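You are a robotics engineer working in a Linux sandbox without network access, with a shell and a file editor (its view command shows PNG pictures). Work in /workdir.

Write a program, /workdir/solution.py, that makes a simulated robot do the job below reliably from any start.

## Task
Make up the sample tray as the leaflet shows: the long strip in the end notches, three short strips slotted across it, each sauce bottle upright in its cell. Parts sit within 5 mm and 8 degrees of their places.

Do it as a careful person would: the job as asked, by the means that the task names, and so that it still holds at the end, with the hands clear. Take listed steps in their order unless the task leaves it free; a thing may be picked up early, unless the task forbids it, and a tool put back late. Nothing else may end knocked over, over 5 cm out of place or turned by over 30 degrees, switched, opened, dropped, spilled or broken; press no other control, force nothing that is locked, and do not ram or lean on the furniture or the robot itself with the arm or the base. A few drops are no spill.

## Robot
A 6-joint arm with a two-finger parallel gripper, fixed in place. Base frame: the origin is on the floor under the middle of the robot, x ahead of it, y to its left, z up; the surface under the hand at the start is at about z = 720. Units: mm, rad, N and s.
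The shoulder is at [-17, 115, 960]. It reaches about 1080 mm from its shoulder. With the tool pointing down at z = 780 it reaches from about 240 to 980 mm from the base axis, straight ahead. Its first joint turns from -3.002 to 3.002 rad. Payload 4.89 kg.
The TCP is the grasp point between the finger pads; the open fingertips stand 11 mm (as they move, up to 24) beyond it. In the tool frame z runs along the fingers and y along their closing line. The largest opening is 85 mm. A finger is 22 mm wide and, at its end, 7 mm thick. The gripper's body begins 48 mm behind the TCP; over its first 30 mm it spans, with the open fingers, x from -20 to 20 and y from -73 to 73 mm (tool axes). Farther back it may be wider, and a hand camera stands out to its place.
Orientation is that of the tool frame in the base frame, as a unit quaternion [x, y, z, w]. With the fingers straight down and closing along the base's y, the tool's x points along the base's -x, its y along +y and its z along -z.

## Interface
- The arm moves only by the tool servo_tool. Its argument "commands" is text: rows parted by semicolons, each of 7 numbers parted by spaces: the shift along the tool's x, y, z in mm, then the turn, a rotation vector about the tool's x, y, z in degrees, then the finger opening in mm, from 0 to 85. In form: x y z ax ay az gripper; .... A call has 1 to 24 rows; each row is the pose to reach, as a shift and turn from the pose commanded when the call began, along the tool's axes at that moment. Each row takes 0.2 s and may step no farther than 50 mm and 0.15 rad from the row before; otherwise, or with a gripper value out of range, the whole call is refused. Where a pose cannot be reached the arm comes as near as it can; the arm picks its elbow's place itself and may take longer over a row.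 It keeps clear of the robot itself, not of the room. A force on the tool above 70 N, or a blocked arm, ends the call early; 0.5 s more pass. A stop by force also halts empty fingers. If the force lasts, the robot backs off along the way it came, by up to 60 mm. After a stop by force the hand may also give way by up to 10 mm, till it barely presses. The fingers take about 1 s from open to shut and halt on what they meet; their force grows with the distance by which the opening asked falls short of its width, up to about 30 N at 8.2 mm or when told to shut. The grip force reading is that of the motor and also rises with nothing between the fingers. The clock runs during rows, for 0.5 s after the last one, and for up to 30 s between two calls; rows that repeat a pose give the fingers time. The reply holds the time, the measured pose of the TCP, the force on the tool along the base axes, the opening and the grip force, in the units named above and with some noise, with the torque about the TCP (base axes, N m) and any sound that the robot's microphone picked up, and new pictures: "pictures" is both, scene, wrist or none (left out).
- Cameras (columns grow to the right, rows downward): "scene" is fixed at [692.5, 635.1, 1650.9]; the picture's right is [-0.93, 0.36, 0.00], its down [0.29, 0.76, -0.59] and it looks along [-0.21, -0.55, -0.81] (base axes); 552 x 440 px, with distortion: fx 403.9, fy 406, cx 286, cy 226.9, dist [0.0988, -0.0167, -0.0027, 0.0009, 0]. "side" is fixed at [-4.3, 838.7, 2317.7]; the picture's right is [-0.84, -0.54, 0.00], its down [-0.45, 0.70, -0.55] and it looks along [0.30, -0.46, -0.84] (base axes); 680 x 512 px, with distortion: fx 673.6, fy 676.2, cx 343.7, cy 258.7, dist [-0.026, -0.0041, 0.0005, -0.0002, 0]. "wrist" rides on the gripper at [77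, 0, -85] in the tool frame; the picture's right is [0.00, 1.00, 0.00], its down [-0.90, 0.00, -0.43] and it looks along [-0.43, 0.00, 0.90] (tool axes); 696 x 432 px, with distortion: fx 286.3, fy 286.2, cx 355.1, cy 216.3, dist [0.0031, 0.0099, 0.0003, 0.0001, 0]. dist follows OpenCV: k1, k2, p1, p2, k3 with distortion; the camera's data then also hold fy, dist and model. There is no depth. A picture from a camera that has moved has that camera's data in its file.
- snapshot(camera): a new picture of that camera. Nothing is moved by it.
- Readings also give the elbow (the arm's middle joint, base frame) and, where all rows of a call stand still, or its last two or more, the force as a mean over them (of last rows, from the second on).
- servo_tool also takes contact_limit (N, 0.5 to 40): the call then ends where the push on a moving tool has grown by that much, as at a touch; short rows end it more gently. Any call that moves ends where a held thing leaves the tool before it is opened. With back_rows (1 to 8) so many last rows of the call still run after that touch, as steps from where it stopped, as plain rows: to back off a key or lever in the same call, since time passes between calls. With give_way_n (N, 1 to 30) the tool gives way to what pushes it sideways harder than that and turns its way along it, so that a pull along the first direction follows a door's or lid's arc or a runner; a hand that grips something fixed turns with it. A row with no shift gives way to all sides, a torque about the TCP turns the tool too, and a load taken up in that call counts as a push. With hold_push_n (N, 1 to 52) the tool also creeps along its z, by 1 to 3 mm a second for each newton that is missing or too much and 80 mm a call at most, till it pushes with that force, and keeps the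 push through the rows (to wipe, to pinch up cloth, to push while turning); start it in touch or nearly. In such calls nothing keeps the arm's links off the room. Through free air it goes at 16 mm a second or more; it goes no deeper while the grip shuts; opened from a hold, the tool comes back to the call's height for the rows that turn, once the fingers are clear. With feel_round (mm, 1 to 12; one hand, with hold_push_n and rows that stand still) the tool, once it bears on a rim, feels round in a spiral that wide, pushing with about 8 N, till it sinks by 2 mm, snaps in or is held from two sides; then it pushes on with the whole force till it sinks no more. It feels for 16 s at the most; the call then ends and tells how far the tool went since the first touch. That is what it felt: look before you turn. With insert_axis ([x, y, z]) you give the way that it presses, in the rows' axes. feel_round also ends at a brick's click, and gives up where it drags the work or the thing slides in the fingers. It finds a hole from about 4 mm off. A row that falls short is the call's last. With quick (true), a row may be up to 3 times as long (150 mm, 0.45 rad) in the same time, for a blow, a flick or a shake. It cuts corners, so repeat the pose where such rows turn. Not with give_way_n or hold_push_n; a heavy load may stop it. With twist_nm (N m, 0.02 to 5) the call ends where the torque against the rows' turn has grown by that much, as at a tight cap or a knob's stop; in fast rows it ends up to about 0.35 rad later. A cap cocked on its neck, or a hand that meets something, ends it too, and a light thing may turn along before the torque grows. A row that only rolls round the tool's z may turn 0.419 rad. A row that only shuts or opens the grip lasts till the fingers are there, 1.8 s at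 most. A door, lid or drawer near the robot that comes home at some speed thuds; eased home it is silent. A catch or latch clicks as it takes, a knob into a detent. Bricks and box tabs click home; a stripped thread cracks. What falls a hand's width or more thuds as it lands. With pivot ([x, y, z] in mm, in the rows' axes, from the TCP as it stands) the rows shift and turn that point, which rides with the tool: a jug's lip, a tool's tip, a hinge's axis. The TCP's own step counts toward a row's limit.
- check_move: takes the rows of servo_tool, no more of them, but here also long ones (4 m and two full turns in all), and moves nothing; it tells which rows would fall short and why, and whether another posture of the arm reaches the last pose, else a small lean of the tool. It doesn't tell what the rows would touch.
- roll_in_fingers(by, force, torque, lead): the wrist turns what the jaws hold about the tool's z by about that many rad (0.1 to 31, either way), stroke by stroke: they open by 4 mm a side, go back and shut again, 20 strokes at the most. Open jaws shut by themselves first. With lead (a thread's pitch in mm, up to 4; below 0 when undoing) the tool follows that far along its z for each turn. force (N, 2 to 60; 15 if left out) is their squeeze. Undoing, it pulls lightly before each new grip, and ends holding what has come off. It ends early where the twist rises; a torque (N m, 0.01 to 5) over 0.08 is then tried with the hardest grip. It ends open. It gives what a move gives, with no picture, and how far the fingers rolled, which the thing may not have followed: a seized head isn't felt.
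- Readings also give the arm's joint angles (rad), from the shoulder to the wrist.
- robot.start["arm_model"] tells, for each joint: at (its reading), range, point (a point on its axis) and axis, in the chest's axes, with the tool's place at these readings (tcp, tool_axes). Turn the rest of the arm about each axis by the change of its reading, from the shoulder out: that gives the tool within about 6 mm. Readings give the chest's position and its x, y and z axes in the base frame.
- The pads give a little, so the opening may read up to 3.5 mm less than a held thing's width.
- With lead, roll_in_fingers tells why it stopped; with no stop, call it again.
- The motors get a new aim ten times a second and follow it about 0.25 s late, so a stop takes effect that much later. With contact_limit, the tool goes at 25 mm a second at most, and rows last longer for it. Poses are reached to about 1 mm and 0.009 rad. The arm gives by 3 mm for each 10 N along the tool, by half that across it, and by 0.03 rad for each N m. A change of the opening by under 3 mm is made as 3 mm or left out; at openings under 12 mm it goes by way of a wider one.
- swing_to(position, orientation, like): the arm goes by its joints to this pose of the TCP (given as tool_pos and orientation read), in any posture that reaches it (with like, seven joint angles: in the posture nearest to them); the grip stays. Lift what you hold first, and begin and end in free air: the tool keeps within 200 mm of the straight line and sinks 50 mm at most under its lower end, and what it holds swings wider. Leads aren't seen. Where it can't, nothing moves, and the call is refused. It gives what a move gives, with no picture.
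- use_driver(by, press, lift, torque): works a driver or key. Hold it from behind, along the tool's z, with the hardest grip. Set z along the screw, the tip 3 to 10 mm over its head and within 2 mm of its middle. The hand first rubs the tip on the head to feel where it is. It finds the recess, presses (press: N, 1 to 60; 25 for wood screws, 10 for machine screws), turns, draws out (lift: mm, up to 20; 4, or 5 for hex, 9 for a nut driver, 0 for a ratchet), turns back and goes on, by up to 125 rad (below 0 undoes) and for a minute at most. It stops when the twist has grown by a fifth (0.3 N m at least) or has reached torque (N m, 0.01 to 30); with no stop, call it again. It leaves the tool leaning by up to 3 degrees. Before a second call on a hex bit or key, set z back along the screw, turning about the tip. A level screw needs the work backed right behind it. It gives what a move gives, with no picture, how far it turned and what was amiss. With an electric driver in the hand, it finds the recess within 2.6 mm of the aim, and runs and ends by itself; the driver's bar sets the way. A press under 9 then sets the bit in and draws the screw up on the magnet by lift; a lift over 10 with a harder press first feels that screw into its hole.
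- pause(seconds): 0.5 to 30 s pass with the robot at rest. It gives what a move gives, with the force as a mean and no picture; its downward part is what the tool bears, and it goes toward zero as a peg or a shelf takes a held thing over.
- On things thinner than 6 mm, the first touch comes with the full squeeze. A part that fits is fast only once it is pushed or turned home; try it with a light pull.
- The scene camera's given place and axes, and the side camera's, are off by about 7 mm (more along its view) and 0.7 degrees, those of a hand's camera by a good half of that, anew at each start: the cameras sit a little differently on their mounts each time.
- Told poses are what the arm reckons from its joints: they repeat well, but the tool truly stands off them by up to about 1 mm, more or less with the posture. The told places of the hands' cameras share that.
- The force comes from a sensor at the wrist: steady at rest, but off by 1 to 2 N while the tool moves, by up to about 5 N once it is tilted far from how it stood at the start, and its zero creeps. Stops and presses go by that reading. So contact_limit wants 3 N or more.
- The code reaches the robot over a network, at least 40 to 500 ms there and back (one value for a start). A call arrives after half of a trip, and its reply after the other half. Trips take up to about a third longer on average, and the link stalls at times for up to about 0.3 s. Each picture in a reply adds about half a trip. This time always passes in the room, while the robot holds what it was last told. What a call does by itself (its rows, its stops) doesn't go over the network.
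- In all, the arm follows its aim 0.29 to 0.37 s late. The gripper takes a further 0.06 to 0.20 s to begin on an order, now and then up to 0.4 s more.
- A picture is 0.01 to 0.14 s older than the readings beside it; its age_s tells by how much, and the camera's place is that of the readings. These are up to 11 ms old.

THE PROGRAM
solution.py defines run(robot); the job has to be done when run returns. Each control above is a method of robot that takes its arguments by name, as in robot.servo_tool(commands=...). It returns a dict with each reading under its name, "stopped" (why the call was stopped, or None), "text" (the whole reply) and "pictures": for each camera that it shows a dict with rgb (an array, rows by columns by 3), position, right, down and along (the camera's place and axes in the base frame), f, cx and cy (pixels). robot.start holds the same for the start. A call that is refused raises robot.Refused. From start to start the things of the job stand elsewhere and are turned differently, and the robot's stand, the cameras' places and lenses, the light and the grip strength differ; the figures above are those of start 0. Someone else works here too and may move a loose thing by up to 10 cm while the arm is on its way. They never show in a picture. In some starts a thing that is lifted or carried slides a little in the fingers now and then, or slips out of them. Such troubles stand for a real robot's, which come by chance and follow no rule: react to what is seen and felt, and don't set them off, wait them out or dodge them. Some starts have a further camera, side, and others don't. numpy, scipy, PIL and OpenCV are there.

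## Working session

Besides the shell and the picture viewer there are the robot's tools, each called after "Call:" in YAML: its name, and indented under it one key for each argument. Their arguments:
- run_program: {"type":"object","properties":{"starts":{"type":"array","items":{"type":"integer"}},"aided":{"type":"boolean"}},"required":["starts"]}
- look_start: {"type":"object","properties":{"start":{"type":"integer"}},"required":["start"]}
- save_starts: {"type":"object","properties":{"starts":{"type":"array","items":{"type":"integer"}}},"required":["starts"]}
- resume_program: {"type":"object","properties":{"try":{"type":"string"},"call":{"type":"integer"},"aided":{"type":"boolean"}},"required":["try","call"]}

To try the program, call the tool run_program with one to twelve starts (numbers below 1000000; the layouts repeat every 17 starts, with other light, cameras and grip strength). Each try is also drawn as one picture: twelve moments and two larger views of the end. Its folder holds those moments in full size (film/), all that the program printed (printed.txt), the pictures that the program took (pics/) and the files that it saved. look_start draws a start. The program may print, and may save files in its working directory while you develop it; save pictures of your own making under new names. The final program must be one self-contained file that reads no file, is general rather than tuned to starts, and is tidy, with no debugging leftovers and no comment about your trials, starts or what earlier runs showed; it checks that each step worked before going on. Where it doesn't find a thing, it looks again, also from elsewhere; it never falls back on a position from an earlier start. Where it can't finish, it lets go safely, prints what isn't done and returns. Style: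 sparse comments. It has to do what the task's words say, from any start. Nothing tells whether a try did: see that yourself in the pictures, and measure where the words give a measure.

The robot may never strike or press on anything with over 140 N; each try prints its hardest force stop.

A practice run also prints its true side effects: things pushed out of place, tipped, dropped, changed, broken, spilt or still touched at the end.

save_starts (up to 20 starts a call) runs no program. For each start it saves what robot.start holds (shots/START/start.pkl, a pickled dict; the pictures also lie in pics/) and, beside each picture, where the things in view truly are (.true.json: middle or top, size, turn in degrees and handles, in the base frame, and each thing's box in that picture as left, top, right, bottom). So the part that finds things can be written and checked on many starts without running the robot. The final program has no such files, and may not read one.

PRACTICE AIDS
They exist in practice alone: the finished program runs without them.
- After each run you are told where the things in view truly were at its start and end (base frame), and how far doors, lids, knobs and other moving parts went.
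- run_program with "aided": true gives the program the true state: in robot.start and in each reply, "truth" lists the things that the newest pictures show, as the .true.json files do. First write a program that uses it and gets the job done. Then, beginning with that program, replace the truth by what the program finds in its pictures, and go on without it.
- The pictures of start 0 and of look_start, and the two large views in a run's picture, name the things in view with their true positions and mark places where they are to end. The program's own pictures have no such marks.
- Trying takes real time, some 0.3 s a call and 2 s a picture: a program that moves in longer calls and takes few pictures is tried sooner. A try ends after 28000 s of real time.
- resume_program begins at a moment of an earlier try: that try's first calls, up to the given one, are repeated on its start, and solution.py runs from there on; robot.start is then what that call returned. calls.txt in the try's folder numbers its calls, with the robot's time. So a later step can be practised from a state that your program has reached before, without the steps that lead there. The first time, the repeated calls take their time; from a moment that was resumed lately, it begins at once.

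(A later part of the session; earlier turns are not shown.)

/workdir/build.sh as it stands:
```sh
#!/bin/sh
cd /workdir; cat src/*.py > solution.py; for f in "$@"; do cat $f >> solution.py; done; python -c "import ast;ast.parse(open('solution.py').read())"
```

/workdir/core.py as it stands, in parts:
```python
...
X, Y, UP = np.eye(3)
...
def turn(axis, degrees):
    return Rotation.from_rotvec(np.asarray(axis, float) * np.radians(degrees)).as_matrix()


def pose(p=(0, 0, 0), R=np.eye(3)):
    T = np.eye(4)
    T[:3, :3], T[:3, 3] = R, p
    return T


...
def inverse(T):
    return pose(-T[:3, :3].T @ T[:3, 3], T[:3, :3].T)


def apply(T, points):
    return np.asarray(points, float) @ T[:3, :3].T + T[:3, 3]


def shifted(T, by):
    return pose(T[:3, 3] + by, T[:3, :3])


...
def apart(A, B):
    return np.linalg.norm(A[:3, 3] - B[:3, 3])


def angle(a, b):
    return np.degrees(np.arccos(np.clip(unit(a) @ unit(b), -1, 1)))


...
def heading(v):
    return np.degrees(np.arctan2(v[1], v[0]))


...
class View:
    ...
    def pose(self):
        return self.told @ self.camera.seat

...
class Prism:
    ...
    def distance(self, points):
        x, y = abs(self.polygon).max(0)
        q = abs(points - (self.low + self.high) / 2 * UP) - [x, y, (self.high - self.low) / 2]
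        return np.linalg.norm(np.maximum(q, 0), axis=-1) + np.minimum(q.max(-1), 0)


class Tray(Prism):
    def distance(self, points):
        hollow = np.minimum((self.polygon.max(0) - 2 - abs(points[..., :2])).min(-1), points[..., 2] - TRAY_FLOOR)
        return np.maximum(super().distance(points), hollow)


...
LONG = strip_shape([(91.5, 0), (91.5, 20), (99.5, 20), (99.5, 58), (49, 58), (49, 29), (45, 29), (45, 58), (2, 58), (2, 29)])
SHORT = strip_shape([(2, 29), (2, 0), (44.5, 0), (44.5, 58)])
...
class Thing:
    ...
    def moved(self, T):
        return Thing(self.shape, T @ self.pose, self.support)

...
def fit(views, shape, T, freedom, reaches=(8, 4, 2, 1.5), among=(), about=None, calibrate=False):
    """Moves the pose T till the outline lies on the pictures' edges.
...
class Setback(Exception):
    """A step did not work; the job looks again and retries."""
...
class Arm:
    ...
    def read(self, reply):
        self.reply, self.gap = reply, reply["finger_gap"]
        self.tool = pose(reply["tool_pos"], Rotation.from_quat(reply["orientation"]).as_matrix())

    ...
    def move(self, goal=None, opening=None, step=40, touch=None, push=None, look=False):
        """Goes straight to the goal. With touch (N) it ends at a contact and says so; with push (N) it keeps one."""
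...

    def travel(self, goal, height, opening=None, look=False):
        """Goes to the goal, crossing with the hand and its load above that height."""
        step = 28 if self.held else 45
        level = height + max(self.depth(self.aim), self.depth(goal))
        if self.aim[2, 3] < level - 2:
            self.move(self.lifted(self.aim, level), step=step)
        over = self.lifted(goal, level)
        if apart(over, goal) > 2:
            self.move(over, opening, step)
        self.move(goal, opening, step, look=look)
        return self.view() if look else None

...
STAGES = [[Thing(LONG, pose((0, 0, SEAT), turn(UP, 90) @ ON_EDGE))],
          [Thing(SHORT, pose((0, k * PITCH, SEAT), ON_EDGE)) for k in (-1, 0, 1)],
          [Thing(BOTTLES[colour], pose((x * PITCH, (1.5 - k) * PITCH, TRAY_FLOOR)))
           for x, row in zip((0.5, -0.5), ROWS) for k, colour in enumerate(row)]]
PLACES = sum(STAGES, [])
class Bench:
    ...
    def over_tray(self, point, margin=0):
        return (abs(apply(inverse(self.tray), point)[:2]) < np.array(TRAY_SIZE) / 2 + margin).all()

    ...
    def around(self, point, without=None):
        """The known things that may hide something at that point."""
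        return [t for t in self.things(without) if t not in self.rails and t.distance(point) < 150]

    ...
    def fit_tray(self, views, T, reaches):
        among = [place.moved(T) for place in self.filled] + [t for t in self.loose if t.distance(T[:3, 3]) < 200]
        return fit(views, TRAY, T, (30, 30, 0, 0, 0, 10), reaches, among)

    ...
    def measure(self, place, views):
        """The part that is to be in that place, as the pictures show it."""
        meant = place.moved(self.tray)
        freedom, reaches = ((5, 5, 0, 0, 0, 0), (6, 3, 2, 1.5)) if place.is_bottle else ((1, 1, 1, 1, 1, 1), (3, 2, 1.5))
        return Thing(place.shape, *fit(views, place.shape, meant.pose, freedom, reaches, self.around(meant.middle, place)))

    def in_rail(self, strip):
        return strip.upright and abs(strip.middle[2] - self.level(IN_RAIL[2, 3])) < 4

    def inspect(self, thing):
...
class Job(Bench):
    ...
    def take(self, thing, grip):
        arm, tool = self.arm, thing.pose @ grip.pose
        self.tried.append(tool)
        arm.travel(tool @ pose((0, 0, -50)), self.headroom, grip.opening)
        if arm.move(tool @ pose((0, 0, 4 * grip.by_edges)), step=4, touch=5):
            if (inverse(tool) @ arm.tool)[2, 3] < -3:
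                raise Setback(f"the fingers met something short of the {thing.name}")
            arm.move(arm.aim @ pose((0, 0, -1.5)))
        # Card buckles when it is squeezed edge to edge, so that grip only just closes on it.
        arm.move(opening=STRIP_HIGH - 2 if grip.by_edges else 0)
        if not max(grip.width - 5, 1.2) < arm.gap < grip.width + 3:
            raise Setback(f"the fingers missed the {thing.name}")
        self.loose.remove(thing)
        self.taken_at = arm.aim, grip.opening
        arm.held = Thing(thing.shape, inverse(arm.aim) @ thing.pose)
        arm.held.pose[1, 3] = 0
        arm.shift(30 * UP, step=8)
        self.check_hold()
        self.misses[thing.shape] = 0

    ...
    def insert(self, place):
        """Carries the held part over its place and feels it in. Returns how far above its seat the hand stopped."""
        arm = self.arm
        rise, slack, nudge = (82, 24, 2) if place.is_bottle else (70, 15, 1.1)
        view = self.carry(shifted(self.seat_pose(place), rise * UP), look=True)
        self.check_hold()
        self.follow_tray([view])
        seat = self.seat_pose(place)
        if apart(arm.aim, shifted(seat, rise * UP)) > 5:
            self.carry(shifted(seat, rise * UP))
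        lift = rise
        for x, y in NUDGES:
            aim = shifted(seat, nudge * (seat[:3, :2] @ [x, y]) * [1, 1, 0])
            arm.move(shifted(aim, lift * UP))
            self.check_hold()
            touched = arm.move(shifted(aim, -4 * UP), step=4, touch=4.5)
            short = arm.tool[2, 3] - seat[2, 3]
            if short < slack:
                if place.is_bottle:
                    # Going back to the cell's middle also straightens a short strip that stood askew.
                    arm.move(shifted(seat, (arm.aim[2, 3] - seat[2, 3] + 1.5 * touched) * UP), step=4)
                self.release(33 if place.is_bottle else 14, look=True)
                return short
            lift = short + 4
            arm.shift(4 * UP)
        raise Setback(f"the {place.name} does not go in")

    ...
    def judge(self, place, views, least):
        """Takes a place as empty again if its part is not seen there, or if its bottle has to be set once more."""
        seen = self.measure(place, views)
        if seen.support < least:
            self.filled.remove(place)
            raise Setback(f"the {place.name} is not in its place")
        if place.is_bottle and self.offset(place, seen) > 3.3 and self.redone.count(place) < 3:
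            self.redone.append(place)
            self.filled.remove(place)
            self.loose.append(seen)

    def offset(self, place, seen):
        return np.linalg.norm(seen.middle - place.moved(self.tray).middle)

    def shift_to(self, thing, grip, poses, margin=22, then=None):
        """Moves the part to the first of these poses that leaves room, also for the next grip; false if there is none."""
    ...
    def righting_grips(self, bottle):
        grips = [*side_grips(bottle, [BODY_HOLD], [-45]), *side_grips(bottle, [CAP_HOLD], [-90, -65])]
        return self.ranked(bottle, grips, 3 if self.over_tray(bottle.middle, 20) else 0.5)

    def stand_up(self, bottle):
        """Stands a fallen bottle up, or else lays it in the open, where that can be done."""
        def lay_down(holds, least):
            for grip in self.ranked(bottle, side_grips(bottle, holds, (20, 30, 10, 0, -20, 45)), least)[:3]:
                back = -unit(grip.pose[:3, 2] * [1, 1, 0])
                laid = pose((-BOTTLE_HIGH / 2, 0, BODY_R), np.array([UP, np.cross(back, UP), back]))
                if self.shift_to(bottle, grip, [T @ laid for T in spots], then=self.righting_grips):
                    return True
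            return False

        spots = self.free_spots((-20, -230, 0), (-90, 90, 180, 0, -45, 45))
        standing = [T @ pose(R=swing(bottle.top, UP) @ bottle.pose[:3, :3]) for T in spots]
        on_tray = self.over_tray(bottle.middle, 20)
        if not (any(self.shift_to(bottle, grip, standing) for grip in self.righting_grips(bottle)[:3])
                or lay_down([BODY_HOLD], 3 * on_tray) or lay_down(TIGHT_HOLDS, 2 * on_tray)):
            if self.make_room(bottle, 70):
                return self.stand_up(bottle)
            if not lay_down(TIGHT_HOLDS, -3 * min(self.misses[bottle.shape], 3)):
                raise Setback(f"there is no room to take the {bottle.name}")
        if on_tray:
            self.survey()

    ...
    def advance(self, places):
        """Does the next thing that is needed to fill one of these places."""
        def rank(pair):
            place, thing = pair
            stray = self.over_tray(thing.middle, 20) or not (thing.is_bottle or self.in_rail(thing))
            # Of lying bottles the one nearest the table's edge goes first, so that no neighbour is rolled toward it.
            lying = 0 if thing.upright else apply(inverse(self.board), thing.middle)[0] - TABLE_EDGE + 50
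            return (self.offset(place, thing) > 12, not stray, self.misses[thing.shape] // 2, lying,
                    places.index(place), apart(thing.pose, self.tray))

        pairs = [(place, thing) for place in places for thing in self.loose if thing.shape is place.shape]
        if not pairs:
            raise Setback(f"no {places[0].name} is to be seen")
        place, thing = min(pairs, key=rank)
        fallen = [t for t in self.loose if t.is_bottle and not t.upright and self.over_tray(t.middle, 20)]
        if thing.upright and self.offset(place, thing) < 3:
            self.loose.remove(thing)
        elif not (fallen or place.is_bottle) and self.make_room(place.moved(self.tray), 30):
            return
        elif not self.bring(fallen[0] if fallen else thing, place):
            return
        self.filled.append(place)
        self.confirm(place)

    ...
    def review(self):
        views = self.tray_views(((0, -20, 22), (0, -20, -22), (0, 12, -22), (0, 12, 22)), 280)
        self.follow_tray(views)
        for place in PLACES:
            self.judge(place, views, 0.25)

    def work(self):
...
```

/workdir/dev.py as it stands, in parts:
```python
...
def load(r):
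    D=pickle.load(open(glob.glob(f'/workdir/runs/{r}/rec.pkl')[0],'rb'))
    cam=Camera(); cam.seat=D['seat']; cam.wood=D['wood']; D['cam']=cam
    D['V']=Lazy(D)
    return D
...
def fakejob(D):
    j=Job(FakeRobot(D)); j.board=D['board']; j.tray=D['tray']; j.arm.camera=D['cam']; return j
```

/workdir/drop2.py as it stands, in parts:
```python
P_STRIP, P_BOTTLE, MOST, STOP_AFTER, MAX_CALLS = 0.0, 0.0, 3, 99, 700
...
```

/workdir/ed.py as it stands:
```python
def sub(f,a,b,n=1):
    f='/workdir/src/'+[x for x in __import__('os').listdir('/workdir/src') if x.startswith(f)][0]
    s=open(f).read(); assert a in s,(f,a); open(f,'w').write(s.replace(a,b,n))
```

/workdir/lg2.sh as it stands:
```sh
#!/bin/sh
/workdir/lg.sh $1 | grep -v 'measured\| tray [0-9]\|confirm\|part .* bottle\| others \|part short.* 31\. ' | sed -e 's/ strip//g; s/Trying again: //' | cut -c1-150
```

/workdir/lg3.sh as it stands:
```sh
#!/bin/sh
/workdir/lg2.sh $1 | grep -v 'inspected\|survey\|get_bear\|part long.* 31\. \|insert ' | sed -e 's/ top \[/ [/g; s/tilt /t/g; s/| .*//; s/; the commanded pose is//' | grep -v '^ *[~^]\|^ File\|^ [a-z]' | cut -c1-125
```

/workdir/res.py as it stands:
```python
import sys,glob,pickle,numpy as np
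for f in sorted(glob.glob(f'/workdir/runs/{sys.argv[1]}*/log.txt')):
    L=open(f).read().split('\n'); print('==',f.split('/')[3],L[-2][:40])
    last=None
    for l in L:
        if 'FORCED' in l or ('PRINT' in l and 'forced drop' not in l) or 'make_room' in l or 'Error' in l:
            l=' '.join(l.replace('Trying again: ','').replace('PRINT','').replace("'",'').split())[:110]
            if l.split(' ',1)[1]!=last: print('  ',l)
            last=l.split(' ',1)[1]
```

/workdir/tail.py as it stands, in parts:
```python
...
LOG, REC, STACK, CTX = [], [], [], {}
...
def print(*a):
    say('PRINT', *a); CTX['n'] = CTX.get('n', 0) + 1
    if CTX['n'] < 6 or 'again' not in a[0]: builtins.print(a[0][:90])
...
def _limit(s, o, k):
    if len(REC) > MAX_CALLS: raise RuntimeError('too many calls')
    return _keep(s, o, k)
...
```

```bash
cd /workdir; cat ed.py; python - <<'E'
from ed import sub
# swivelled short strips
sub('e','''        meant = place.moved(self.tray)
        freedom, reaches = ((5, 5, 0, 0, 0, 0), (6, 3, 2, 1.5)) if place.is_bottle else ((1, 1, 1, 1, 1, 1), (3, 2, 1.5))
        return Thing(place.shape, *fit(views, place.shape, meant.pose, freedom, reaches, self.around(meant.middle, place)))
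''','''        meant = place.moved(self.tray)
        among = self.around(meant.middle, place)
        freedom, reaches = ((5, 5, 0, 0, 0, 0), (6, 3, 2, 1.5)) if place.is_bottle else ((1, 1, 1, 1, 1, 1), (3, 2, 1.5))
        # A short strip can swivel in its slot.
        guesses = [meant.pose @ pose(R=turn(Y, yaw)) for yaw in (range(-16, 17, 4) if place.shape is SHORT else [0])]
        return Thing(place.shape, *max((fit(views, place.shape, T, freedom, reaches, among) for T in guesses), key=lambda f: f[1]))
''')
sub('f','''        """Takes a place as empty again if its part is not seen there, or if its bottle has to be set once more."""
        seen = self.measure(place, views)
        if seen.support < least:
            self.filled.remove(place)
            raise Setback(f"the {place.name} is not in its place")
        if place.is_bottle and self.offset(place, seen) > 3.3 and self.redone.count(place) < 3:
            self.redone.append(place)
            self.filled.remove(place)
            self.loose.append(seen)
''','''        """Takes a place as empty again if its part is not seen there, and notes what is not quite right."""
        seen = self.measure(place, views)
        if seen.support < least:
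            self.filled.remove(place)
            raise Setback(f"the {place.name} is not in its place")
        if place.is_bottle and self.offset(place, seen) > 3.3:
            self.redo(place, views)
        if place.shape is SHORT and angle(seen.pose[:3, 0], self.tray[:3, 0]) > 5.5:
            self.redo(min(STAGES[2], key=lambda cell: seen.distance(cell.moved(self.tray).middle)), views)

    def redo(self, cell, views):
        """Has a bottle set in once more, which centres it and straightens the strips beside it."""
        if cell in self.filled and self.redone.count(cell) < 3:
            self.loose.append(self.measure(cell, views))
            self.redone.append(cell)
            self.filled.remove(cell)
''')
sub('f','''        for place in PLACES:
            self.judge(place, views, 0.25)
''','''        for place in filter(lambda place: place in self.filled, PLACES):
            self.judge(place, views, 0.25)
''')
sub('f','''        if thing.upright and self.offset(place, thing) < 3:''','''        if thing.upright and self.offset(place, thing) < 3 and place not in self.redone:''')
sub('f','''        rise, slack, nudge = (82, 24, 2) if place.is_bottle else (70, 15, 1.1)''','''        rise, slack, nudge = (82, 24, 2.6) if place.is_bottle else (70, 15, 1.1)''')
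sub('f','''            aim = shifted(seat, nudge * (seat[:3, :2] @ [x, y]) * [1, 1, 0])
''','''            aim = shifted(seat, nudge * (self.tray[:3, :2] @ ([y, x] if place.shape is LONG else [x, y])))
''')
sub('f','''                if place.is_bottle:
                    # Going back to the cell's middle also straightens a short strip that stood askew.
                    arm.move(shifted(seat, (arm.aim[2, 3] - seat[2, 3] + 1.5 * touched) * UP), step=4)
''','''                if place.is_bottle:
                    # A sway about the cell's middle straightens short strips that stand askew.
                    middle = shifted(seat, (arm.aim[2, 3] - seat[2, 3] + 1.5 * touched) * UP)
                    for sway in (1.5, -1.5, 0):
                        arm.move(shifted(middle, sway * self.tray[:3, 1]), step=4)
''')
# careful descent
sub('d','''    def travel(self, goal, height, opening=None, look=False):''','''    def travel(self, goal, height, opening=None, touch=None, look=False):''')
sub('d','''        if apart(over, goal) > 2:
            self.move(over, opening, step)
        self.move(goal, opening, step, look=look)
''','''        if apart(over, goal) > 2 or touch:
            self.move(over, opening, step)
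        if self.move(goal, opening, step, touch, look=look):
            raise Setback("the hand has met something on its way down")
''')
sub('f','''        arm.travel(tool @ pose((0, 0, -50)), self.headroom, grip.opening)''','''        arm.travel(tool @ pose((0, 0, -50)), self.headroom, grip.opening, touch=None if thing.upright else 8)''')
sub('f','''        on_tray = self.over_tray(bottle.middle, 20)
        if not (any(self.shift_to(bottle, grip, standing) for grip in self.righting_grips(bottle)[:3])
''','''        on_tray = self.over_tray(bottle.middle, 20)
        # A hand that lies low needs much room, which is not sure near the leaflet.
        low = apply(inverse(self.board), bottle.middle)[0] < 130 and self.misses[bottle.shape] % 3
        if not (low and any(self.shift_to(bottle, grip, standing) for grip in self.righting_grips(bottle)[:3])
''')
E
cat > t32.py <<'E'
from dev import *
import itertools,time
for r in sys.argv[1:]:
    D=load(r); j=fakejob(D); R=D['rec']
    groups=[(t,[i for i,_ in g]) for t,g in itertools.groupby([(i,R[i][0]) for i in range(len(R))],key=lambda x:x[1])]
    n=0
    for t,idx in groups:
        if t not in('survey','review'): continue
        n+=1
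        if n>4 and t=='survey': continue
        idx=[i for i in idx if 'wrist' in R[i][2]['pictures']]
        idx=idx[5:7] if t=='survey' else idx[:4]
        if not idx: continue
        V=[D['V'][i] for i in idx]
        tr=R[idx[-1]][2]['truth']; j.tray=D['tray']
        j.filled=[p for p in PLACES if not p.is_bottle or any('sauce' in x['name'] and np.linalg.norm(np.array(x['centre'])-p.moved(j.tray).middle)<10 for x in tr)]
        j.tray,s=j.fit_tray(V,j.tray,(8,4,2,1.5))
        out=[];t0=time.time()
        for p in PLACES[1:4]:
            c=[x for x in tr if 'short div' in x['name'] and np.linalg.norm(np.array(x['centre'])-p.moved(j.tray).middle)<5]
            m=j.measure(p,V)
            ty=(c[0]['yaw']-heading(j.tray[:3,0])+90)%180-90 if c else None
            out.append('%s/%.0f s%.2f'%('--' if ty is None else '%.0f'%ty,heading((inverse(j.tray)@m.pose)[:3,0]),m.support))
        print(r,t,idx[0],len(j.filled)-4,out,'%.1fs'%(time.time()-t0))
E
python t32.py 024_start2 024_start3 024_start5 024_start8; ls -d runs/02[0-3]*
```

```text
def sub(f,a,b,n=1):
    f='/workdir/src/'+[x for x in __import__('os').listdir('/workdir/src') if x.startswith(f)][0]
    s=open(f).read(); assert a in s,(f,a); open(f,'w').write(s.replace(a,b,n))
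024_start2 survey 45 0 ['--/-16 s0.00', '--/-16 s0.00', '--/-16 s0.00'] 0.3s
024_start2 survey 129 0 ['-0/0 s0.79', '-0/-2 s0.77', '-0/-3 s0.74'] 0.7s
024_start2 survey 155 0 ['-0/0 s0.79', '-0/-2 s0.79', '-5/-5 s0.75'] 0.7s
024_start2 survey 175 0 ['-0/1 s0.81', '-0/-1 s0.77', '-17/-18 s0.65'] 0.7s
024_start3 survey 72 0 ['--/-16 s0.00', '--/-16 s0.00', '--/-16 s0.00'] 0.2s
024_start3 survey 166 0 ['-0/0 s0.83', '-0/0 s0.83', '-14/-14 s0.83'] 0.7s
024_start3 survey 188 0 ['-0/-16 s0.00', '-0/-16 s0.00', '-14/-14 s0.86'] 0.1s
024_start3 survey 236 0 ['-0/-1 s0.89', '-0/-1 s0.86', '-14/-14 s0.92'] 0.7s
024_start5 survey 66 0 ['-0/2 s0.73', '--/-16 s0.00', '--/-12 s0.07'] 0.4s
024_start5 survey 128 0 ['-0/0 s0.81', '-0/-1 s0.68', '-16/-15 s0.60'] 0.7s
024_start5 survey 651 0 ['-0/0 s0.73', '-0/0 s0.78', '-16/-16 s0.61'] 0.7s
024_start8 survey 128 1 ['-0/-1 s0.79', '-2/-2 s0.79', '-0/-0 s0.74'] 0.7s
024_start8 survey 163 2 ['-9/-9 s0.82', '3/4 s0.79', '-0/2 s0.63'] 0.8s
024_start8 survey 206 3 ['-9/-9 s0.80', '3/5 s0.75', '-0/0 s0.63'] 0.8s
024_start8 survey 307 7 ['-3/-2 s0.91', '2/3 s0.77', '0/1 s0.75'] 1.0s
024_start8 review 391 8 ['-3/-3 s0.72', '2/2 s0.77', '0/-0 s0.65'] 2.0s
runs/020_start13
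runs/020_start14
runs/020_start15
runs/020_start6
runs/020_start9
runs/021_start102
runs/021_start105
runs/021_start109
runs/021_start112
runs/021_start116
runs/022_start105
runs/022_start12
runs/022_start14
runs/022_start17
runs/023_start1
runs/023_start13
runs/023_start17
runs/023_start4
runs/023_start9
```

```bash
cd /workdir; ./lg3.sh 024_start3 | grep -v s_in | sed -n '/^18[0-9]/,/^2[0-3][0-9]/p' | head -20; python - <<'E'
from dev import *
D=load('024_start3'); R=D['rec']; B=inverse(D['board'])
for i in range(178,196): print(i,R[i][0],'wrist' in R[i][2]['pictures'],apply(B,R[i][2]['tool_pos']).round())
E
python - <<'E'
import re
s=open('/workdir/tail.py').read()
s=s.replace("    if len(REC) > MAX_CALLS: raise RuntimeError('too many calls')","    if len(REC) > MAX_CALLS or time.process_time() > 500: raise RuntimeError('too many calls')")
open('/workdir/tail.py','w').write(s)
E
./build.sh tail.py drop2.py
```

```text
181 examined short [-91.4 -38.8 62.6] [ 25 5 -97] s=-0.05 err [-115.2 6.7 29.6] 
197 PRINT no short is to be seen
230 examined short [-118.3 371.7 -3.5] [-100 2 -4] s=0.10 err [-142.7 324.2 -36.5] 
178 survey/examine True [-112. -108.  185.]
179 survey/examine True [ -11. -108.  181.]
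180 survey/examine True [-11.  39. 181.]
181 survey True [-73. 408. 180.]
182 survey True [-74. 262. 181.]
183 survey True [ 27. 261. 181.]
184 survey False [  4. 396. 181.]
185 survey True [  4. 396. 178.]
186 survey False [  4. 396. 180.]
187 survey True [-74. 360. 180.]
188 survey True [-74. 212. 181.]
189 survey True [ 28. 212. 181.]
190 survey False [ 16. 347. 180.]
191 survey True [ 16. 347. 178.]
192 survey False [ 16. 347. 180.]
193 survey True [  1. 152. 181.]
194 survey True [  0.   4. 181.]
195 survey True [102.   5. 181.]
```

Call:
run_program:
  starts: [2,3,5,8]
  aided: true

```text
start 2: the program ran to its end; ended at 1163 s after 494 calls; force stops 0; side effects: none; picture: runs/026_start2/film.png
truly, at the start (base frame, mm): long divider strip middle [665.0, 317.0, 763.0], turned 0.0 degrees; short divider strip middle [635.0, 367.0, 763.0], turned 0.0 degrees; short divider strip middle [635.0, 417.0, 763.0], turned 0.0 degrees; short divider strip middle [635.0, 467.0, 763.0], turned 0.0 degrees; red sauce bottle middle [597.0, -65.0, 794.0], turned -179.0 degrees; yellow sauce bottle middle [537.0, -156.0, 794.0], turned 0.0 degrees; green sauce bottle middle [595.0, -325.0, 794.0], turned 166.0 degrees; white sauce bottle middle [528.0, -6.0, 794.0], turned 2.0 degrees; red sauce bottle middle [677.0, -292.0, 794.0], turned -143.0 degrees; yellow sauce bottle middle [741.0, -96.0, 794.0], turned 80.0 degrees; green sauce bottle middle [655.0, -188.0, 794.0], turned -90.0 degrees; white sauce bottle middle [578.0, 141.0, 794.0], turned 16.0 degrees; bottle work board middle [675.0, 82.0, 733.0], turned -90.0 degrees; white sample tray middle [700.0, 82.0, 753.0], turned -90.0 degrees
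truly, at the end (base frame, mm): long divider strip middle [701.0, 88.0, 765.0], turned -89.0 degrees; short divider strip middle [703.0, 41.0, 765.0], turned 2.0 degrees; short divider strip middle [702.0, 88.0, 765.0], turned 0.0 degrees; short divider strip middle [701.0, 135.0, 765.0], turned 1.0 degrees; red sauce bottle middle [680.0, 18.0, 798.0], turned -98.0 degrees; yellow sauce bottle middle [724.0, 112.0, 798.0], turned 12.0 degrees; green sauce bottle middle [678.0, 111.0, 798.0], turned 167.0 degrees; white sauce bottle middle [676.0, 158.0, 798.0], turned 11.0 degrees; red sauce bottle middle [722.0, 158.0, 798.0], turned -141.0 degrees; yellow sauce bottle middle [677.0, 63.0, 798.0], turned 167.0 degrees; green sauce bottle middle [725.0, 65.0, 798.0], turned -89.0 degrees; white sauce bottle middle [727.0, 18.0, 798.0], turned 17.0 degrees; white sample tray middle [702.0, 88.0, 753.0], turned -89.0 degrees; bottle work board middle [675.0, 82.0, 733.0], turned -90.0 degrees; sample tray leaflet middle [1038.0, 19.0, 853.0], turned -74.0 degrees; rubber ball middle [760.0, -268.0, 754.0], turned -90.0 degrees
truly, parts that move: lid left corner tab turns from 85 (shut) to 0 (open) degrees: -0 at the start, -0 to -0 on the way, -0 at the end; lid left corner tab turns from 85 (shut) to 0 (open) degrees: -0 at the start, -0 to -0 on the way, -0 at the end; lid left corner tab turns from 85 (shut) to 0 (open) degrees: -0.1 at the start, -0.1 to -0.1 on the way, -0.1 at the end
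Trying again: forced drop
Trying again: forced drop
Trying again: stopped in row 5: the held thing left the tool; the commanded pose is now th
Trying again: forced drop
Trying again: stopped in row 8: the held thing left the tool; the commanded pose is now th
The tray is made up.

start 3: the program ran to its end; ended at 917 s after 447 calls; force stops 0; side effects: none; picture: runs/026_start3/film.png
truly, at the start (base frame, mm): long divider strip middle [615.0, 367.0, 763.0], turned 0.0 degrees; short divider strip middle [585.0, 417.0, 763.0], turned 0.0 degrees; short divider strip middle [585.0, 467.0, 763.0], turned 0.0 degrees; short divider strip middle [585.0, 517.0, 763.0], turned 0.0 degrees; red sauce bottle middle [494.0, 185.0, 794.0], turned 142.0 degrees; yellow sauce bottle middle [513.0, -77.0, 794.0], turned 120.0 degrees; green sauce bottle middle [528.0, -267.0, 794.0], turned 111.0 degrees; white sauce bottle middle [560.0, 35.0, 794.0], turned 94.0 degrees; red sauce bottle middle [605.0, -218.0, 794.0], turned -90.0 degrees; yellow sauce bottle middle [700.0, -47.0, 794.0], turned -129.0 degrees; green sauce bottle middle [580.0, -89.0, 794.0], turned -174.0 degrees; white sauce bottle middle [635.0, -18.0, 794.0], turned 170.0 degrees; white sample tray middle [650.0, 132.0, 753.0], turned -90.0 degrees; bottle work board middle [625.0, 132.0, 733.0], turned -90.0 degrees
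truly, at the end (base frame, mm): long divider strip middle [650.0, 132.0, 765.0], turned 90.0 degrees; short divider strip middle [650.0, 84.0, 765.0], turned 0.0 degrees; short divider strip middle [650.0, 131.0, 765.0], turned -1.0 degrees; short divider strip middle [650.0, 179.0, 765.0], turned 3.0 degrees; red sauce bottle middle [627.0, 62.0, 798.0], turned -121.0 degrees; yellow sauce bottle middle [627.0, 108.0, 798.0], turned 120.0 degrees; green sauce bottle middle [673.0, 107.0, 798.0], turned 94.0 degrees; white sauce bottle middle [673.0, 61.0, 798.0], turned 95.0 degrees; red sauce bottle middle [672.0, 203.0, 798.0], turned -91.0 degrees; yellow sauce bottle middle [674.0, 158.0, 798.0], turned -156.0 degrees; green sauce bottle middle [626.0, 155.0, 798.0], turned -6.0 degrees; white sauce bottle middle [626.0, 201.0, 798.0], turned 168.0 degrees; white sample tray middle [650.0, 132.0, 753.0], turned -90.0 degrees; bottle work board middle [625.0, 132.0, 733.0], turned -90.0 degrees; rubber ball middle [710.0, -218.0, 754.0], turned -90.0 degrees; sample tray leaflet middle [990.0, 196.0, 853.0], turned -103.0 degrees
truly, parts that move: lid left corner tab turns from 85 (shut) to 0 (open) degrees: -0 at the start, -0 to -0 on the way, -0 at the end; lid left corner tab turns from 85 (shut) to 0 (open) degrees: -0 at the start, -0 to -0 on the way, -0 at the end; lid left corner tab turns from 85 (shut) to 0 (open) degrees: -0 at the start, -0 to -0 on the way, -0 at the end
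Trying again: stopped in row 5: the held thing left the tool; the commanded pose is now th
Trying again: forced drop
Trying again: forced drop
Trying again: forced drop
Trying again: the hand did not get there
The tray is made up.

start 5: the program ran to its end; ended at 993 s after 397 calls; force stops 0; side effects: none; picture: runs/026_start5/film.png
truly, at the start (base frame, mm): long divider strip middle [765.0, 417.0, 763.0], turned 0.0 degrees; short divider strip middle [735.0, 467.0, 763.0], turned 0.0 degrees; short divider strip middle [735.0, 517.0, 763.0], turned 0.0 degrees; short divider strip middle [735.0, 567.0, 763.0], turned 0.0 degrees; red sauce bottle middle [682.0, 181.0, 794.0], turned 34.0 degrees; yellow sauce bottle middle [633.0, -98.0, 794.0], turned 66.0 degrees; green sauce bottle middle [709.0, -260.0, 782.0], turned -2.0 degrees; white sauce bottle middle [635.0, 268.0, 794.0], turned 106.0 degrees; red sauce bottle middle [790.0, -224.0, 794.0], turned -143.0 degrees; yellow sauce bottle middle [746.0, 17.0, 794.0], turned 9.0 degrees; green sauce bottle middle [755.0, -88.0, 794.0], turned -90.0 degrees; white sauce bottle middle [648.0, 106.0, 794.0], turned -16.0 degrees
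truly, at the end (base frame, mm): long divider strip middle [800.0, 183.0, 765.0], turned 90.0 degrees; short divider strip middle [801.0, 136.0, 765.0], turned 0.0 degrees; short divider strip middle [801.0, 183.0, 765.0], turned 0.0 degrees; short divider strip middle [800.0, 229.0, 765.0], turned 0.0 degrees; red sauce bottle middle [803.0, 254.0, 820.0], turned 46.0 degrees; yellow sauce bottle middle [633.0, -98.0, 794.0], turned 66.0 degrees; green sauce bottle middle [709.0, -260.0, 782.0], turned -2.0 degrees; white sauce bottle middle [635.0, 268.0, 794.0], turned 106.0 degrees; red sauce bottle middle [790.0, -224.0, 794.0], turned -143.0 degrees; yellow sauce bottle middle [746.0, 17.0, 794.0], turned 9.0 degrees; green sauce bottle middle [755.0, -88.0, 794.0], turned -90.0 degrees; white sauce bottle middle [648.0, 106.0, 794.0], turned -16.0 degrees; white sample tray middle [800.0, 182.0, 753.0], turned -90.0 degrees; bottle work board middle [775.0, 182.0, 733.0], turned -90.0 degrees; sample tray leaflet middle [1117.0, 168.0, 853.0], turned -94.0 degrees
truly, parts that move: lid left corner tab turns from 85 (shut) to 0 (open) degrees: -0 at the start, -0 to -0 on the way, -0 at the end; lid left corner tab turns from 85 (shut) to 0 (open) degrees: -0 at the start, -0 to -0 on the way, -0 at the end; lid front flap turns from 74 (shut) to 0 (open) degrees: 16.5 at the start, 16.5 to 16.5 on the way, 16.5 at the end; lid front flap turns from 74 (shut) to 0 (open) degrees: 9.6 at the start, 9.6 to 9.6 on the way, 9.6 at the end; lid left corner tab turns from 85 (shut) to 0 (open) degrees: -0.1 at the start, -0.1 to -0.1 on the way, -0.1 at the end; lid left corner tab turns from 85 (shut) to 0 (open) degrees: -0.1 at the start, -0.1 to -0.1 on the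 way, -0.1 at the end; lid left corner tab turns from 85 (shut) to 0 (open) degrees: 0 at the start, 0 to 0 on the way, 0 at the end
Trying again: stopped in row 5: the held thing left the tool; the commanded pose is now th
Trying again: stopped in row 4: the held thing left the tool; the commanded pose is now th
Trying again: stopped in row 4: the held thing left the tool; the commanded pose is now th
Trying again: forced drop
Trying again: there is no room to take the red bottle
Not in the tray: red bottle, yellow bottle, green bottle, white bottle, white bottle, gree

start 8: the program ran to its end; ended at 841 s after 424 calls; force stops 0; side effects: none; picture: runs/026_start8/film.png
truly, at the start (base frame, mm): long divider strip middle [715.0, 367.0, 763.0], turned 0.0 degrees; short divider strip middle [685.0, 417.0, 763.0], turned 0.0 degrees; short divider strip middle [685.0, 467.0, 763.0], turned 0.0 degrees; short divider strip middle [685.0, 517.0, 763.0], turned 0.0 degrees; red sauce bottle middle [705.0, -61.0, 794.0], turned -23.0 degrees; yellow sauce bottle middle [620.0, -138.0, 794.0], turned -90.0 degrees; green sauce bottle middle [646.0, -246.0, 794.0], turned -132.0 degrees; white sauce bottle middle [641.0, 88.0, 794.0], turned 6.0 degrees; red sauce bottle middle [675.0, -317.0, 782.0], turned 122.0 degrees; yellow sauce bottle middle [781.0, -146.0, 794.0], turned 96.0 degrees; green sauce bottle middle [716.0, -188.0, 794.0], turned -61.0 degrees; white sauce bottle middle [795.0, -6.0, 794.0], turned -134.0 degrees; white sample tray middle [750.0, 132.0, 753.0], turned -90.0 degrees; bottle work board middle [725.0, 132.0, 733.0], turned -90.0 degrees
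truly, at the end (base frame, mm): long divider strip middle [753.0, 137.0, 765.0], turned 89.0 degrees; short divider strip middle [752.0, 90.0, 765.0], turned 0.0 degrees; short divider strip middle [753.0, 137.0, 765.0], turned -3.0 degrees; short divider strip middle [754.0, 184.0, 765.0], turned -2.0 degrees; red sauce bottle middle [728.0, 67.0, 798.0], turned -104.0 degrees; yellow sauce bottle middle [729.0, 114.0, 798.0], turned -121.0 degrees; green sauce bottle middle [730.0, 161.0, 798.0], turned -134.0 degrees; white sauce bottle middle [775.0, 66.0, 798.0], turned 6.0 degrees; red sauce bottle middle [778.0, 206.0, 798.0], turned -61.0 degrees; yellow sauce bottle middle [778.0, 160.0, 798.0], turned 96.0 degrees; green sauce bottle middle [776.0, 113.0, 798.0], turned -63.0 degrees; white sauce bottle middle [730.0, 208.0, 798.0], turned -135.0 degrees; white sample tray middle [753.0, 137.0, 753.0], turned -91.0 degrees; bottle work board middle [725.0, 132.0, 733.0], turned -90.0 degrees; sample tray leaflet middle [1037.0, 208.0, 853.0], turned -101.0 degrees; rubber ball middle [810.0, -218.0, 754.0], turned -90.0 degrees
truly, parts that move: lid left corner tab turns from 85 (shut) to 0 (open) degrees: -0 at the start, -0 to -0 on the way, -0 at the end; lid left corner tab turns from 85 (shut) to 0 (open) degrees: -0 at the start, -0 to -0 on the way, -0 at the end; lid left corner tab turns from 85 (shut) to 0 (open) degrees: -0 at the start, -0 to -0 on the way, -0 at the end
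Trying again: forced drop
Trying again: forced drop
Trying again: forced drop
The tray is made up.
```

```bash
cd /workdir; python res.py 026; ./lg3.sh 026_start5 | grep -v s_in | head -70
```

```text
== 026_start2 486 cpu 72 t 1163 mem 331
   102 FORCED [red [52 47 84] t48]
   145 FORCED [red [30 76 89] t42]
   198 stopped in row 5: the held thing left the tool; the commanded pose is now the measured one
   217 FORCED [yel [202 33 8] t90]
   233 stopped in row 8: the held thing left the tool; the commanded pose is now the measured one
   372 the fingers met something short of the yellow bottle
   486 The tray is made up.
== 026_start3 439 cpu 46 t 917 mem 312
   24 stopped in row 5: the held thing left the tool; the commanded pose is now the measured one
   102 FORCED [red [154 66 20] t90]
   183 FORCED [gre [ 60 -35 122] t15]
   215 FORCED [gre [ 61 -11 124] t2]
   321 the hand did not get there
   342 stopped in row 10: the held thing left the tool; the commanded pose is now the measured one
   439 The tray is made up.
== 026_start5 395 cpu 180 t 992 mem 439
   77 stopped in row 5: the held thing left the tool; the commanded pose is now the measured one
   109 stopped in row 4: the held thing left the tool; the commanded pose is now the measured one
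   222 FORCED [red [29 71 88] t43]
   232 there is no room to take the red bottle
   395 Not in the tray: red bottle, yellow bottle, green bottle, white bottle, white bottle, green bottle, yellow
== 026_start8 416 cpu 46 t 841 mem 293
   98 FORCED [red [32 51 85] t61]
   141 FORCED [red [159 72 20] t90]
   165 FORCED [red [34 76 88] t41]
   416 The tray is made up.
 14 take long [ -9. 235. 31.] s=0.68 err [-0.1 0.5 0. ] 
 26 stop row 19 touch tcp [25.8 0.2 59.2] F [0.3, 0.0, 1.4] gap 2.7
 33 take short [-39.1 284.9 31. ] s=0.68 err [-0.3 0.3 0. ] 
 43 stop row 19 touch tcp [ 46.2 -46.5 58.9] F [0.5, 0.0, 1.3] gap 2.7
 50 take short [-38.9 334.7 31. ] s=0.70 err [-0.2 0.1 0. ] 
 63 stop row 19 touch tcp [46.7 1. 58.8] F [0.2, 0.5, 0.5] gap 2.7
 70 take short [-38.9 384.6 31. ] s=0.81 err [-0.4 0.1 0. ] 
 77 stop row 5: the held thing left the tool tcp [ 14.5 274.7 93.1] F [0.3, -0.1, 0.1] gap 0.0
 97 examined short [-23.6 338.7 15.1] [ 0 -100 0] s=0.36 err [0.1 0.2 0.1] t90
103 examined short [-23.5 338.6 15.2] [ 0 -100 1] s=0.37 err [0.1 0. 0.2] t90
103 lay_out short [-23.5 338.6 15.2] [ 0 -100 1] s=0.37 err [0.1 0. 0.2] t90
103 lay_over_edge short [-23.5 338.6 15.2] [ 0 -100 1] s=0.37 err [0.1 0. 0.2] t90 
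103 topple short [-23.5 338.6 15.2] [ 0 -100 1] s=0.37 err [0.1 0. 0.2] t90 
103 slide short [-23.5 338.6 15.2] [ 0 -100 1] s=0.37 err [0.1 0. 0.2] t90
103 lay_over_edge short [-23.5 338.6 15.2] [ 0 -100 1] s=0.37 err [0.1 0. 0.2] t90 
103 grip open 68 along 16 toolz [ -0. -0. -10.]
103 take short [-23.5 338.6 15.2] [ 0 -100 1] s=0.37 err [0.1 0. 0.2] t90 
106 stop row 14 touch tcp [ 4.1 338.5 30.6] F [-0.2, -0.6, 1.4] gap 68.4
109 stop row 4: the held thing left the tool tcp [ 4.1 338.5 62.1] F [0.2, 0.5, 0.0] gap 56.2
131 examined short [-21.9 338.8 15.3] [ 1 -100 0] s=0.37 err [0.7 0.3 0.3] t90
137 examined short [-21.8 338.7 15.1] [ 1 -100 0] s=0.36 err [0.8 0.2 0.1] t90
137 lay_out short [-21.8 338.7 15.1] [ 1 -100 0] s=0.36 err [0.8 0.2 0.1] t90
137 topple short [-21.8 338.7 15.1] [ 1 -100 0] s=0.36 err [0.8 0.2 0.1] t90 
137 slide short [-21.8 338.7 15.1] [ 1 -100 0] s=0.36 err [0.8 0.2 0.1] t90
137 lay_over_edge short [-21.8 338.7 15.1] [ 1 -100 0] s=0.36 err [0.8 0.2 0.1] t90 
137 grip open 68 along 16 toolz [ -0. -0. -10.]
137 take short [-21.8 338.7 15.1] [ 1 -100 0] s=0.36 err [0.8 0.2 0.1] t90 
141 stop row 14 touch tcp [ 6.2 340. 30.8] F [0.4, -0.7, 1.7] gap 68.4
144 stop row 4: the held thing left the tool tcp [ 6.6 339.5 61.1] F [-0.3, -0.1, 0.0] gap 56.2
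166 examined short [-21.6 338.9 15.3] [ 1 -100 0] s=0.37 err [0. 0.4 0.3] t90
172 examined short [-21.4 338.9 15.3] [ 1 -100 0] s=0.35 err [0.3 0.4 0.3] t90
172 lay_out short [-21.4 338.9 15.3] [ 1 -100 0] s=0.35 err [0.3 0.4 0.3] t90
172 slide short [-21.4 338.9 15.3] [ 1 -100 0] s=0.35 err [0.3 0.4 0.3] t90
172 lay_over_edge short [-21.4 338.9 15.3] [ 1 -100 0] s=0.35 err [0.3 0.4 0.3] t90 
172 grip open 68 along 16 toolz [ -0. 0. -10.]
172 take short [-21.4 338.9 15.3] [ 1 -100 0] s=0.35 err [0.3 0.4 0.3] t90 
175 stop row 14 touch tcp [-48.5 339. 30.1] F [-0.2, -0.3, 1.7] gap 68.4
178 set_down 
181 stop row 11 touch tcp [-176.3 514.4 7. ] F [-0.5, -0.1, 0.5] gap 58.1
191 examined short [-163.2 490.6 -10.5] [-88 -47 0] s=0.54 err [ 0. -0.2 0.5] t90
191 grip open 28 along 0 toolz [ 9. 5. -0.]
191 take short [-163.2 490.6 -10.5] [-88 -47 0] s=0.54 err [ 0. -0.2 0.5] t90 
206 stop row 19 touch tcp [-3.3 46.9 68.9] F [-0.2, -0.2, 0.3] gap 2.7
211 take red bottle [-92.1 -0.7 62. ] s=0.67 err [0.4 0.6 0. ] 
222 FORCED ['red [29 71 88] t43']
223 stop forced drop tcp [ 63.8 72.2 196. ] F [-0.3, 0.1, 0.2] gap 0.0
223 PRINT forced drop
232 stand_up red bottle [28.5 72.3 87.3] [-68 0 73] s=0.98 err [-0.2 0.9 -0.7] t43
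232 PRINT there is no room to take the red bottle
241 stand_up red bottle [28.8 72.2 86.2] [-68 0 73] s=0.96 err [ 0.1 0.8 -1.8] t43
241 PRINT there is no room to take the red bottle
250 stand_up red bottle [28.9 72.1 86.5] [-68 0 73] s=0.97 err [ 0.2 0.7 -1.5] t43
250 PRINT there is no room to take the red bottle
259 stand_up red bottle [28.5 72. 87.1] [-68 0 73] s=0.95 err [-0.2 0.7 -0.9] t43
259 PRINT there is no room to take the red bottle
268 stand_up red bottle [28.7 72.2 86.9] [-68 0 73] s=0.95 err [-0. 0.9 -1.1] t43
268 PRINT there is no room to take the red bottle
277 stand_up red bottle [28.7 72.2 87.1] [-68 0 73] s=0.96 err [-0. 0.8 -0.9] t43
277 PRINT there is no room to take the red bottle
286 stand_up red bottle [28.7 72.3 86.8] [-68 0 73] s=0.96 err [-0. 0.9 -1.2] t43
286 PRINT there is no room to take the red bottle
295 stand_up red bottle [28.7 72.2 86.8] [-68 -1 73] s=0.94 err [-0. 0.8 -1.2] t43
295 PRINT there is no room to take the red bottle
304 stand_up red bottle [28.7 72.3 87.1] [-68 -1 73] s=0.95 err [-0. 0.9 -0.9] t43
304 PRINT there is no room to take the red bottle
313 stand_up red bottle [28.8 72.2 87.2] [-68 0 73] s=0.95 err [ 0.1 0.8 -0.8] t43
313 PRINT there is no room to take the red bottle
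322 stand_up red bottle [29. 72.3 87. ] [-68 0 73] s=0.98 err [ 0.2 0.9 -1. ] t43
322 PRINT there is no room to take the red bottle
331 stand_up red bottle [28.5 72.5 86.9] [-68 0 73] s=0.94 err [-0.2 1.1 -1.1] t43
```

View /workdir/runs/026_start5/film.png

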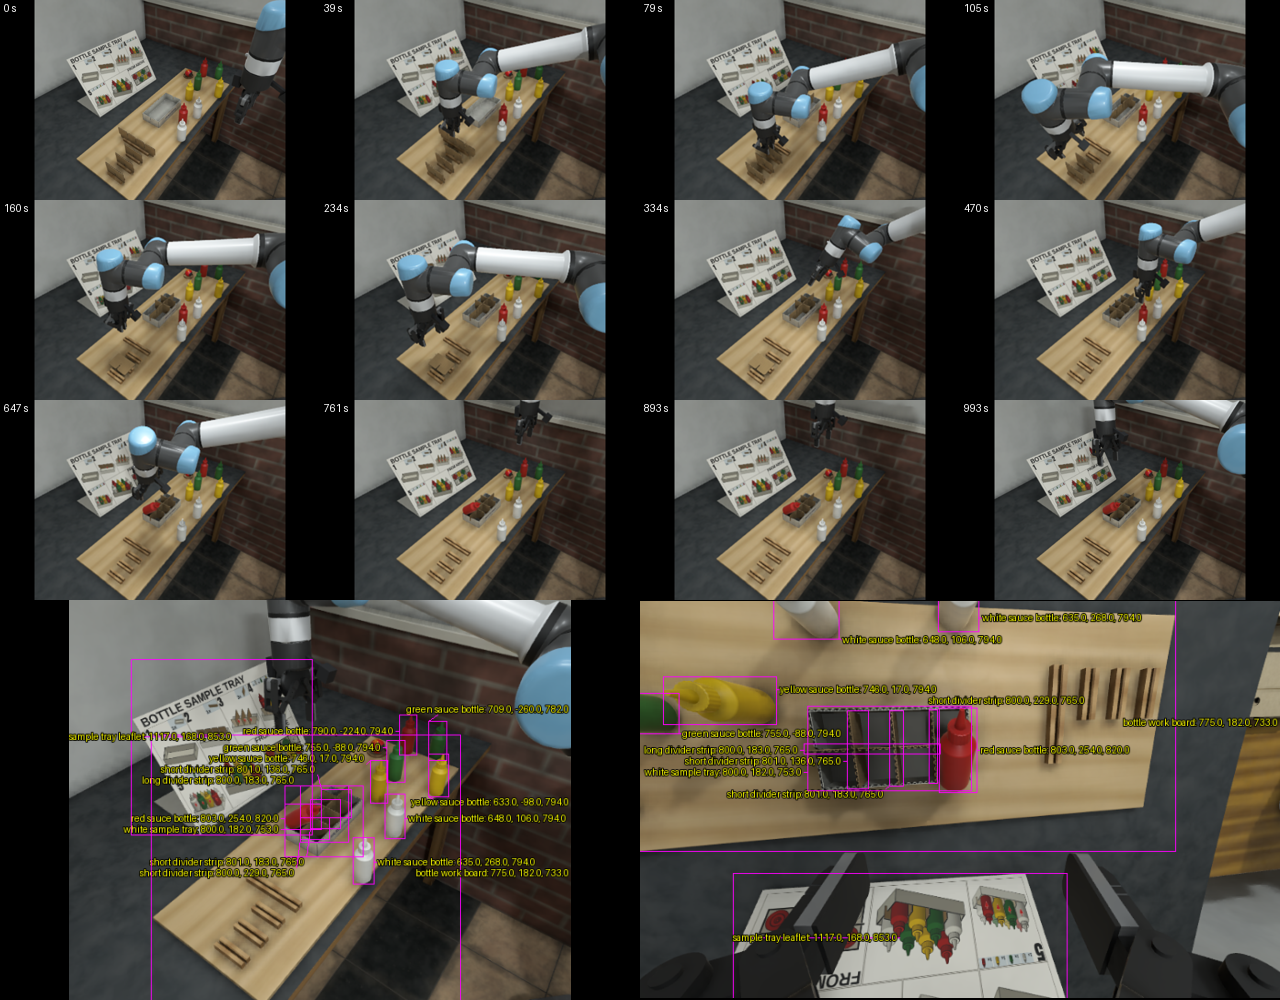

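```bash
cd /workdir; cat mock.py; ./lg3.sh 026_start3 | grep -v s_in | sed -n '/^30[0-9]/,/^36[0-9]/p' | head -30; ./lg3.sh 026_start2 | grep -v s_in | sed -n '/^35[0-9]/,/^40[0-9]/p' | head -30
```

```text
from dev import *
import time
class Mock:
    class Refused(Exception): pass
    def __init__(s,D): s.start=D['rec'][0][2]; s.T=toolpose(s.start); s.job=None; s.path=[]; s.n=0; s.g=85
    def servo_tool(s,commands,**k):
        rows=[np.array(r.split(),float) for r in commands.split(';')]; P=s.T; j=s.job; s.n+=1
        for r in rows:
            T=s.T@twist(r[:6]); d=untwist(inverse(P)@T)
            assert np.linalg.norm(d[:3])<=50 and np.linalg.norm(d[3:])<=8.6,d
            if j.arm.held and 'contact_limit' not in k:
                sp=np.vstack([j.arm.held.moved(T).spheres(),j.arm.spheres(T,j.arm.gap)])
                s.path.append((apply(inverse(j.board),T[:3,3]),T[2,3]-j.arm.depth(T)-732,j.room(sp,floor=False),j.arm.reaches(T),j.wall_room(T),s.n))
            P=T
        s.T=P; g=rows[-1][6]
        if g==0 or g==56: g=s.width
        return dict(tool_pos=P[:3,3],orientation=Rotation.from_matrix(P[:3,:3]).as_quat(),finger_gap=g,grip_force=20,force=[0,0,0],stopped=None,text='')
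def mockjob(D):
    m=Mock(D); j=Job(m); m.job=j; j.board=D['board']; j.tray=j.board@pose((25,0,0)); j.arm.camera=D['cam']
    j.inspect=lambda t:None; j.confirm=lambda p:None; j.follow_tray=lambda v:None; j.arm.view=lambda:None; j.survey=lambda:None; j.press_home=lambda p:True
    take=j.take
    def tk(t,g):
        m.width=g.width; m.path=[]; T=t.pose@g.pose
        j.info='%s at %s open %.0f along %.0f room %.1f toolz %s'%(t.name,apply(inverse(j.board),t.middle).round(),g.opening,g.pose[2,3],j.hand_room(T,g.opening,t,True,g.width),(j.board[:3,:3].T@T[:3,2]).round(1)); take(t,g); m.path=[]; j.t0=time.time()
    j.take=tk
    rel=j.release
    def rl(*a,**k):
        P=m.path; ends=[p for p,q in zip(P,P[1:]+[[0]*6]) if p[5]!=q[5]]
        if j.verbose: print(j.info,'|',' '.join('%d,%d@%d'%(*p[0][:2],p[1]) for p in ends),'| room %.0f reach %d wall %.0f t %.1f'%(min([p[2] for p in P if p[1]>15]),all(p[3] for p in P),min(p[4] for p in P),time.time()-j.t0))
        rel(*a,**k)
    j.release=rl; j.verbose=True
    return j
if __name__=='__main__':
    for r in sys.argv[1:]:
        D=load(r); j=mockjob(D); j.find_parts([D['V'][i] for i in list(D['V'])[1:6]]); print(r,len(j.loose))
        while j.open_places():
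            j.verbose=len(j.filled)>2; j.advance(j.open_places())
304 stand_up green bottle [ -50.9 -233.7 20.9] [-94 -33 -1] s=0.92 err [ 0.5 -0.3 0.9] t90
304 grip open 57 along 46 toolz [ 0. 0. -10.]
304 take green bottle [ -50.9 -233.7 20.9] [-94 -33 -1] s=0.92 err [ 0.5 -0.3 0.9] t90 
309 set_down 
312 stop row 10 touch tcp [ 39.5 -210. 27.3] F [0.7, 0.3, 0.5] gap 40.0
318 stand_up green bottle [ 24.4 -209.8 20.3] [-100 0 -3] s=0.95 err [-0.3 0.6 0.3] t90
318 grip open 34 along 102 toolz [ 9. 0. -4.]
318 take green bottle [ 24.4 -209.8 20.3] [-100 0 -3] s=0.95 err [-0.3 0.6 0.3] t90 
321 stop t: 651.4
tool_pos: [561.9, -77.7, 828.4]
orientation: [0.837, 0.002, 0 tcp [ -63.4 -210. 96.4] F [-1.3, -0.7, 2.5] gap 33.6
321 PRINT the hand did not get there
323 stop t: 653.7
tool_pos: [561.9, -77.6, 828.4]
orientation: [0.837, 0.002, 0 tcp [ -63.4 -209.9 96.4] F [-1.2, -0.8, 2.5] gap 43.5
334 stand_up green bottle [ 24.5 -210.1 20.2] [-100 0 -2] s=0.95 err [-0.2 0.3 0.2] t90
334 grip open 57 along 50 toolz [ 7. 0. -7.]
334 take green bottle [ 24.5 -210.1 20.2] [-100 0 -2] s=0.95 err [-0.2 0.3 0.2] t90 
340 set_down 
342 stop row 10: the held thing left the tool tcp [ 20.5 -221.2 162.6] F [0.6, 0.6, 0.3] gap 13.3
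352 stand_up green bottle [ 74. -229.8 21. ] [-47 -88 0] s=0.93 err [0.4 0.6 1. ] t90
352 grip open 57 along 50 toolz [ 3. 6. -7.]
352 take green bottle [ 74. -229.8 21. ] [-47 -88 0] s=0.93 err [0.4 0.6 1. ] t90 
357 set_down 
362 stop row 11 touch tcp [ -26.7 -248. 50.6] F [0.6, 0.2, 2.0] gap 40.3
```

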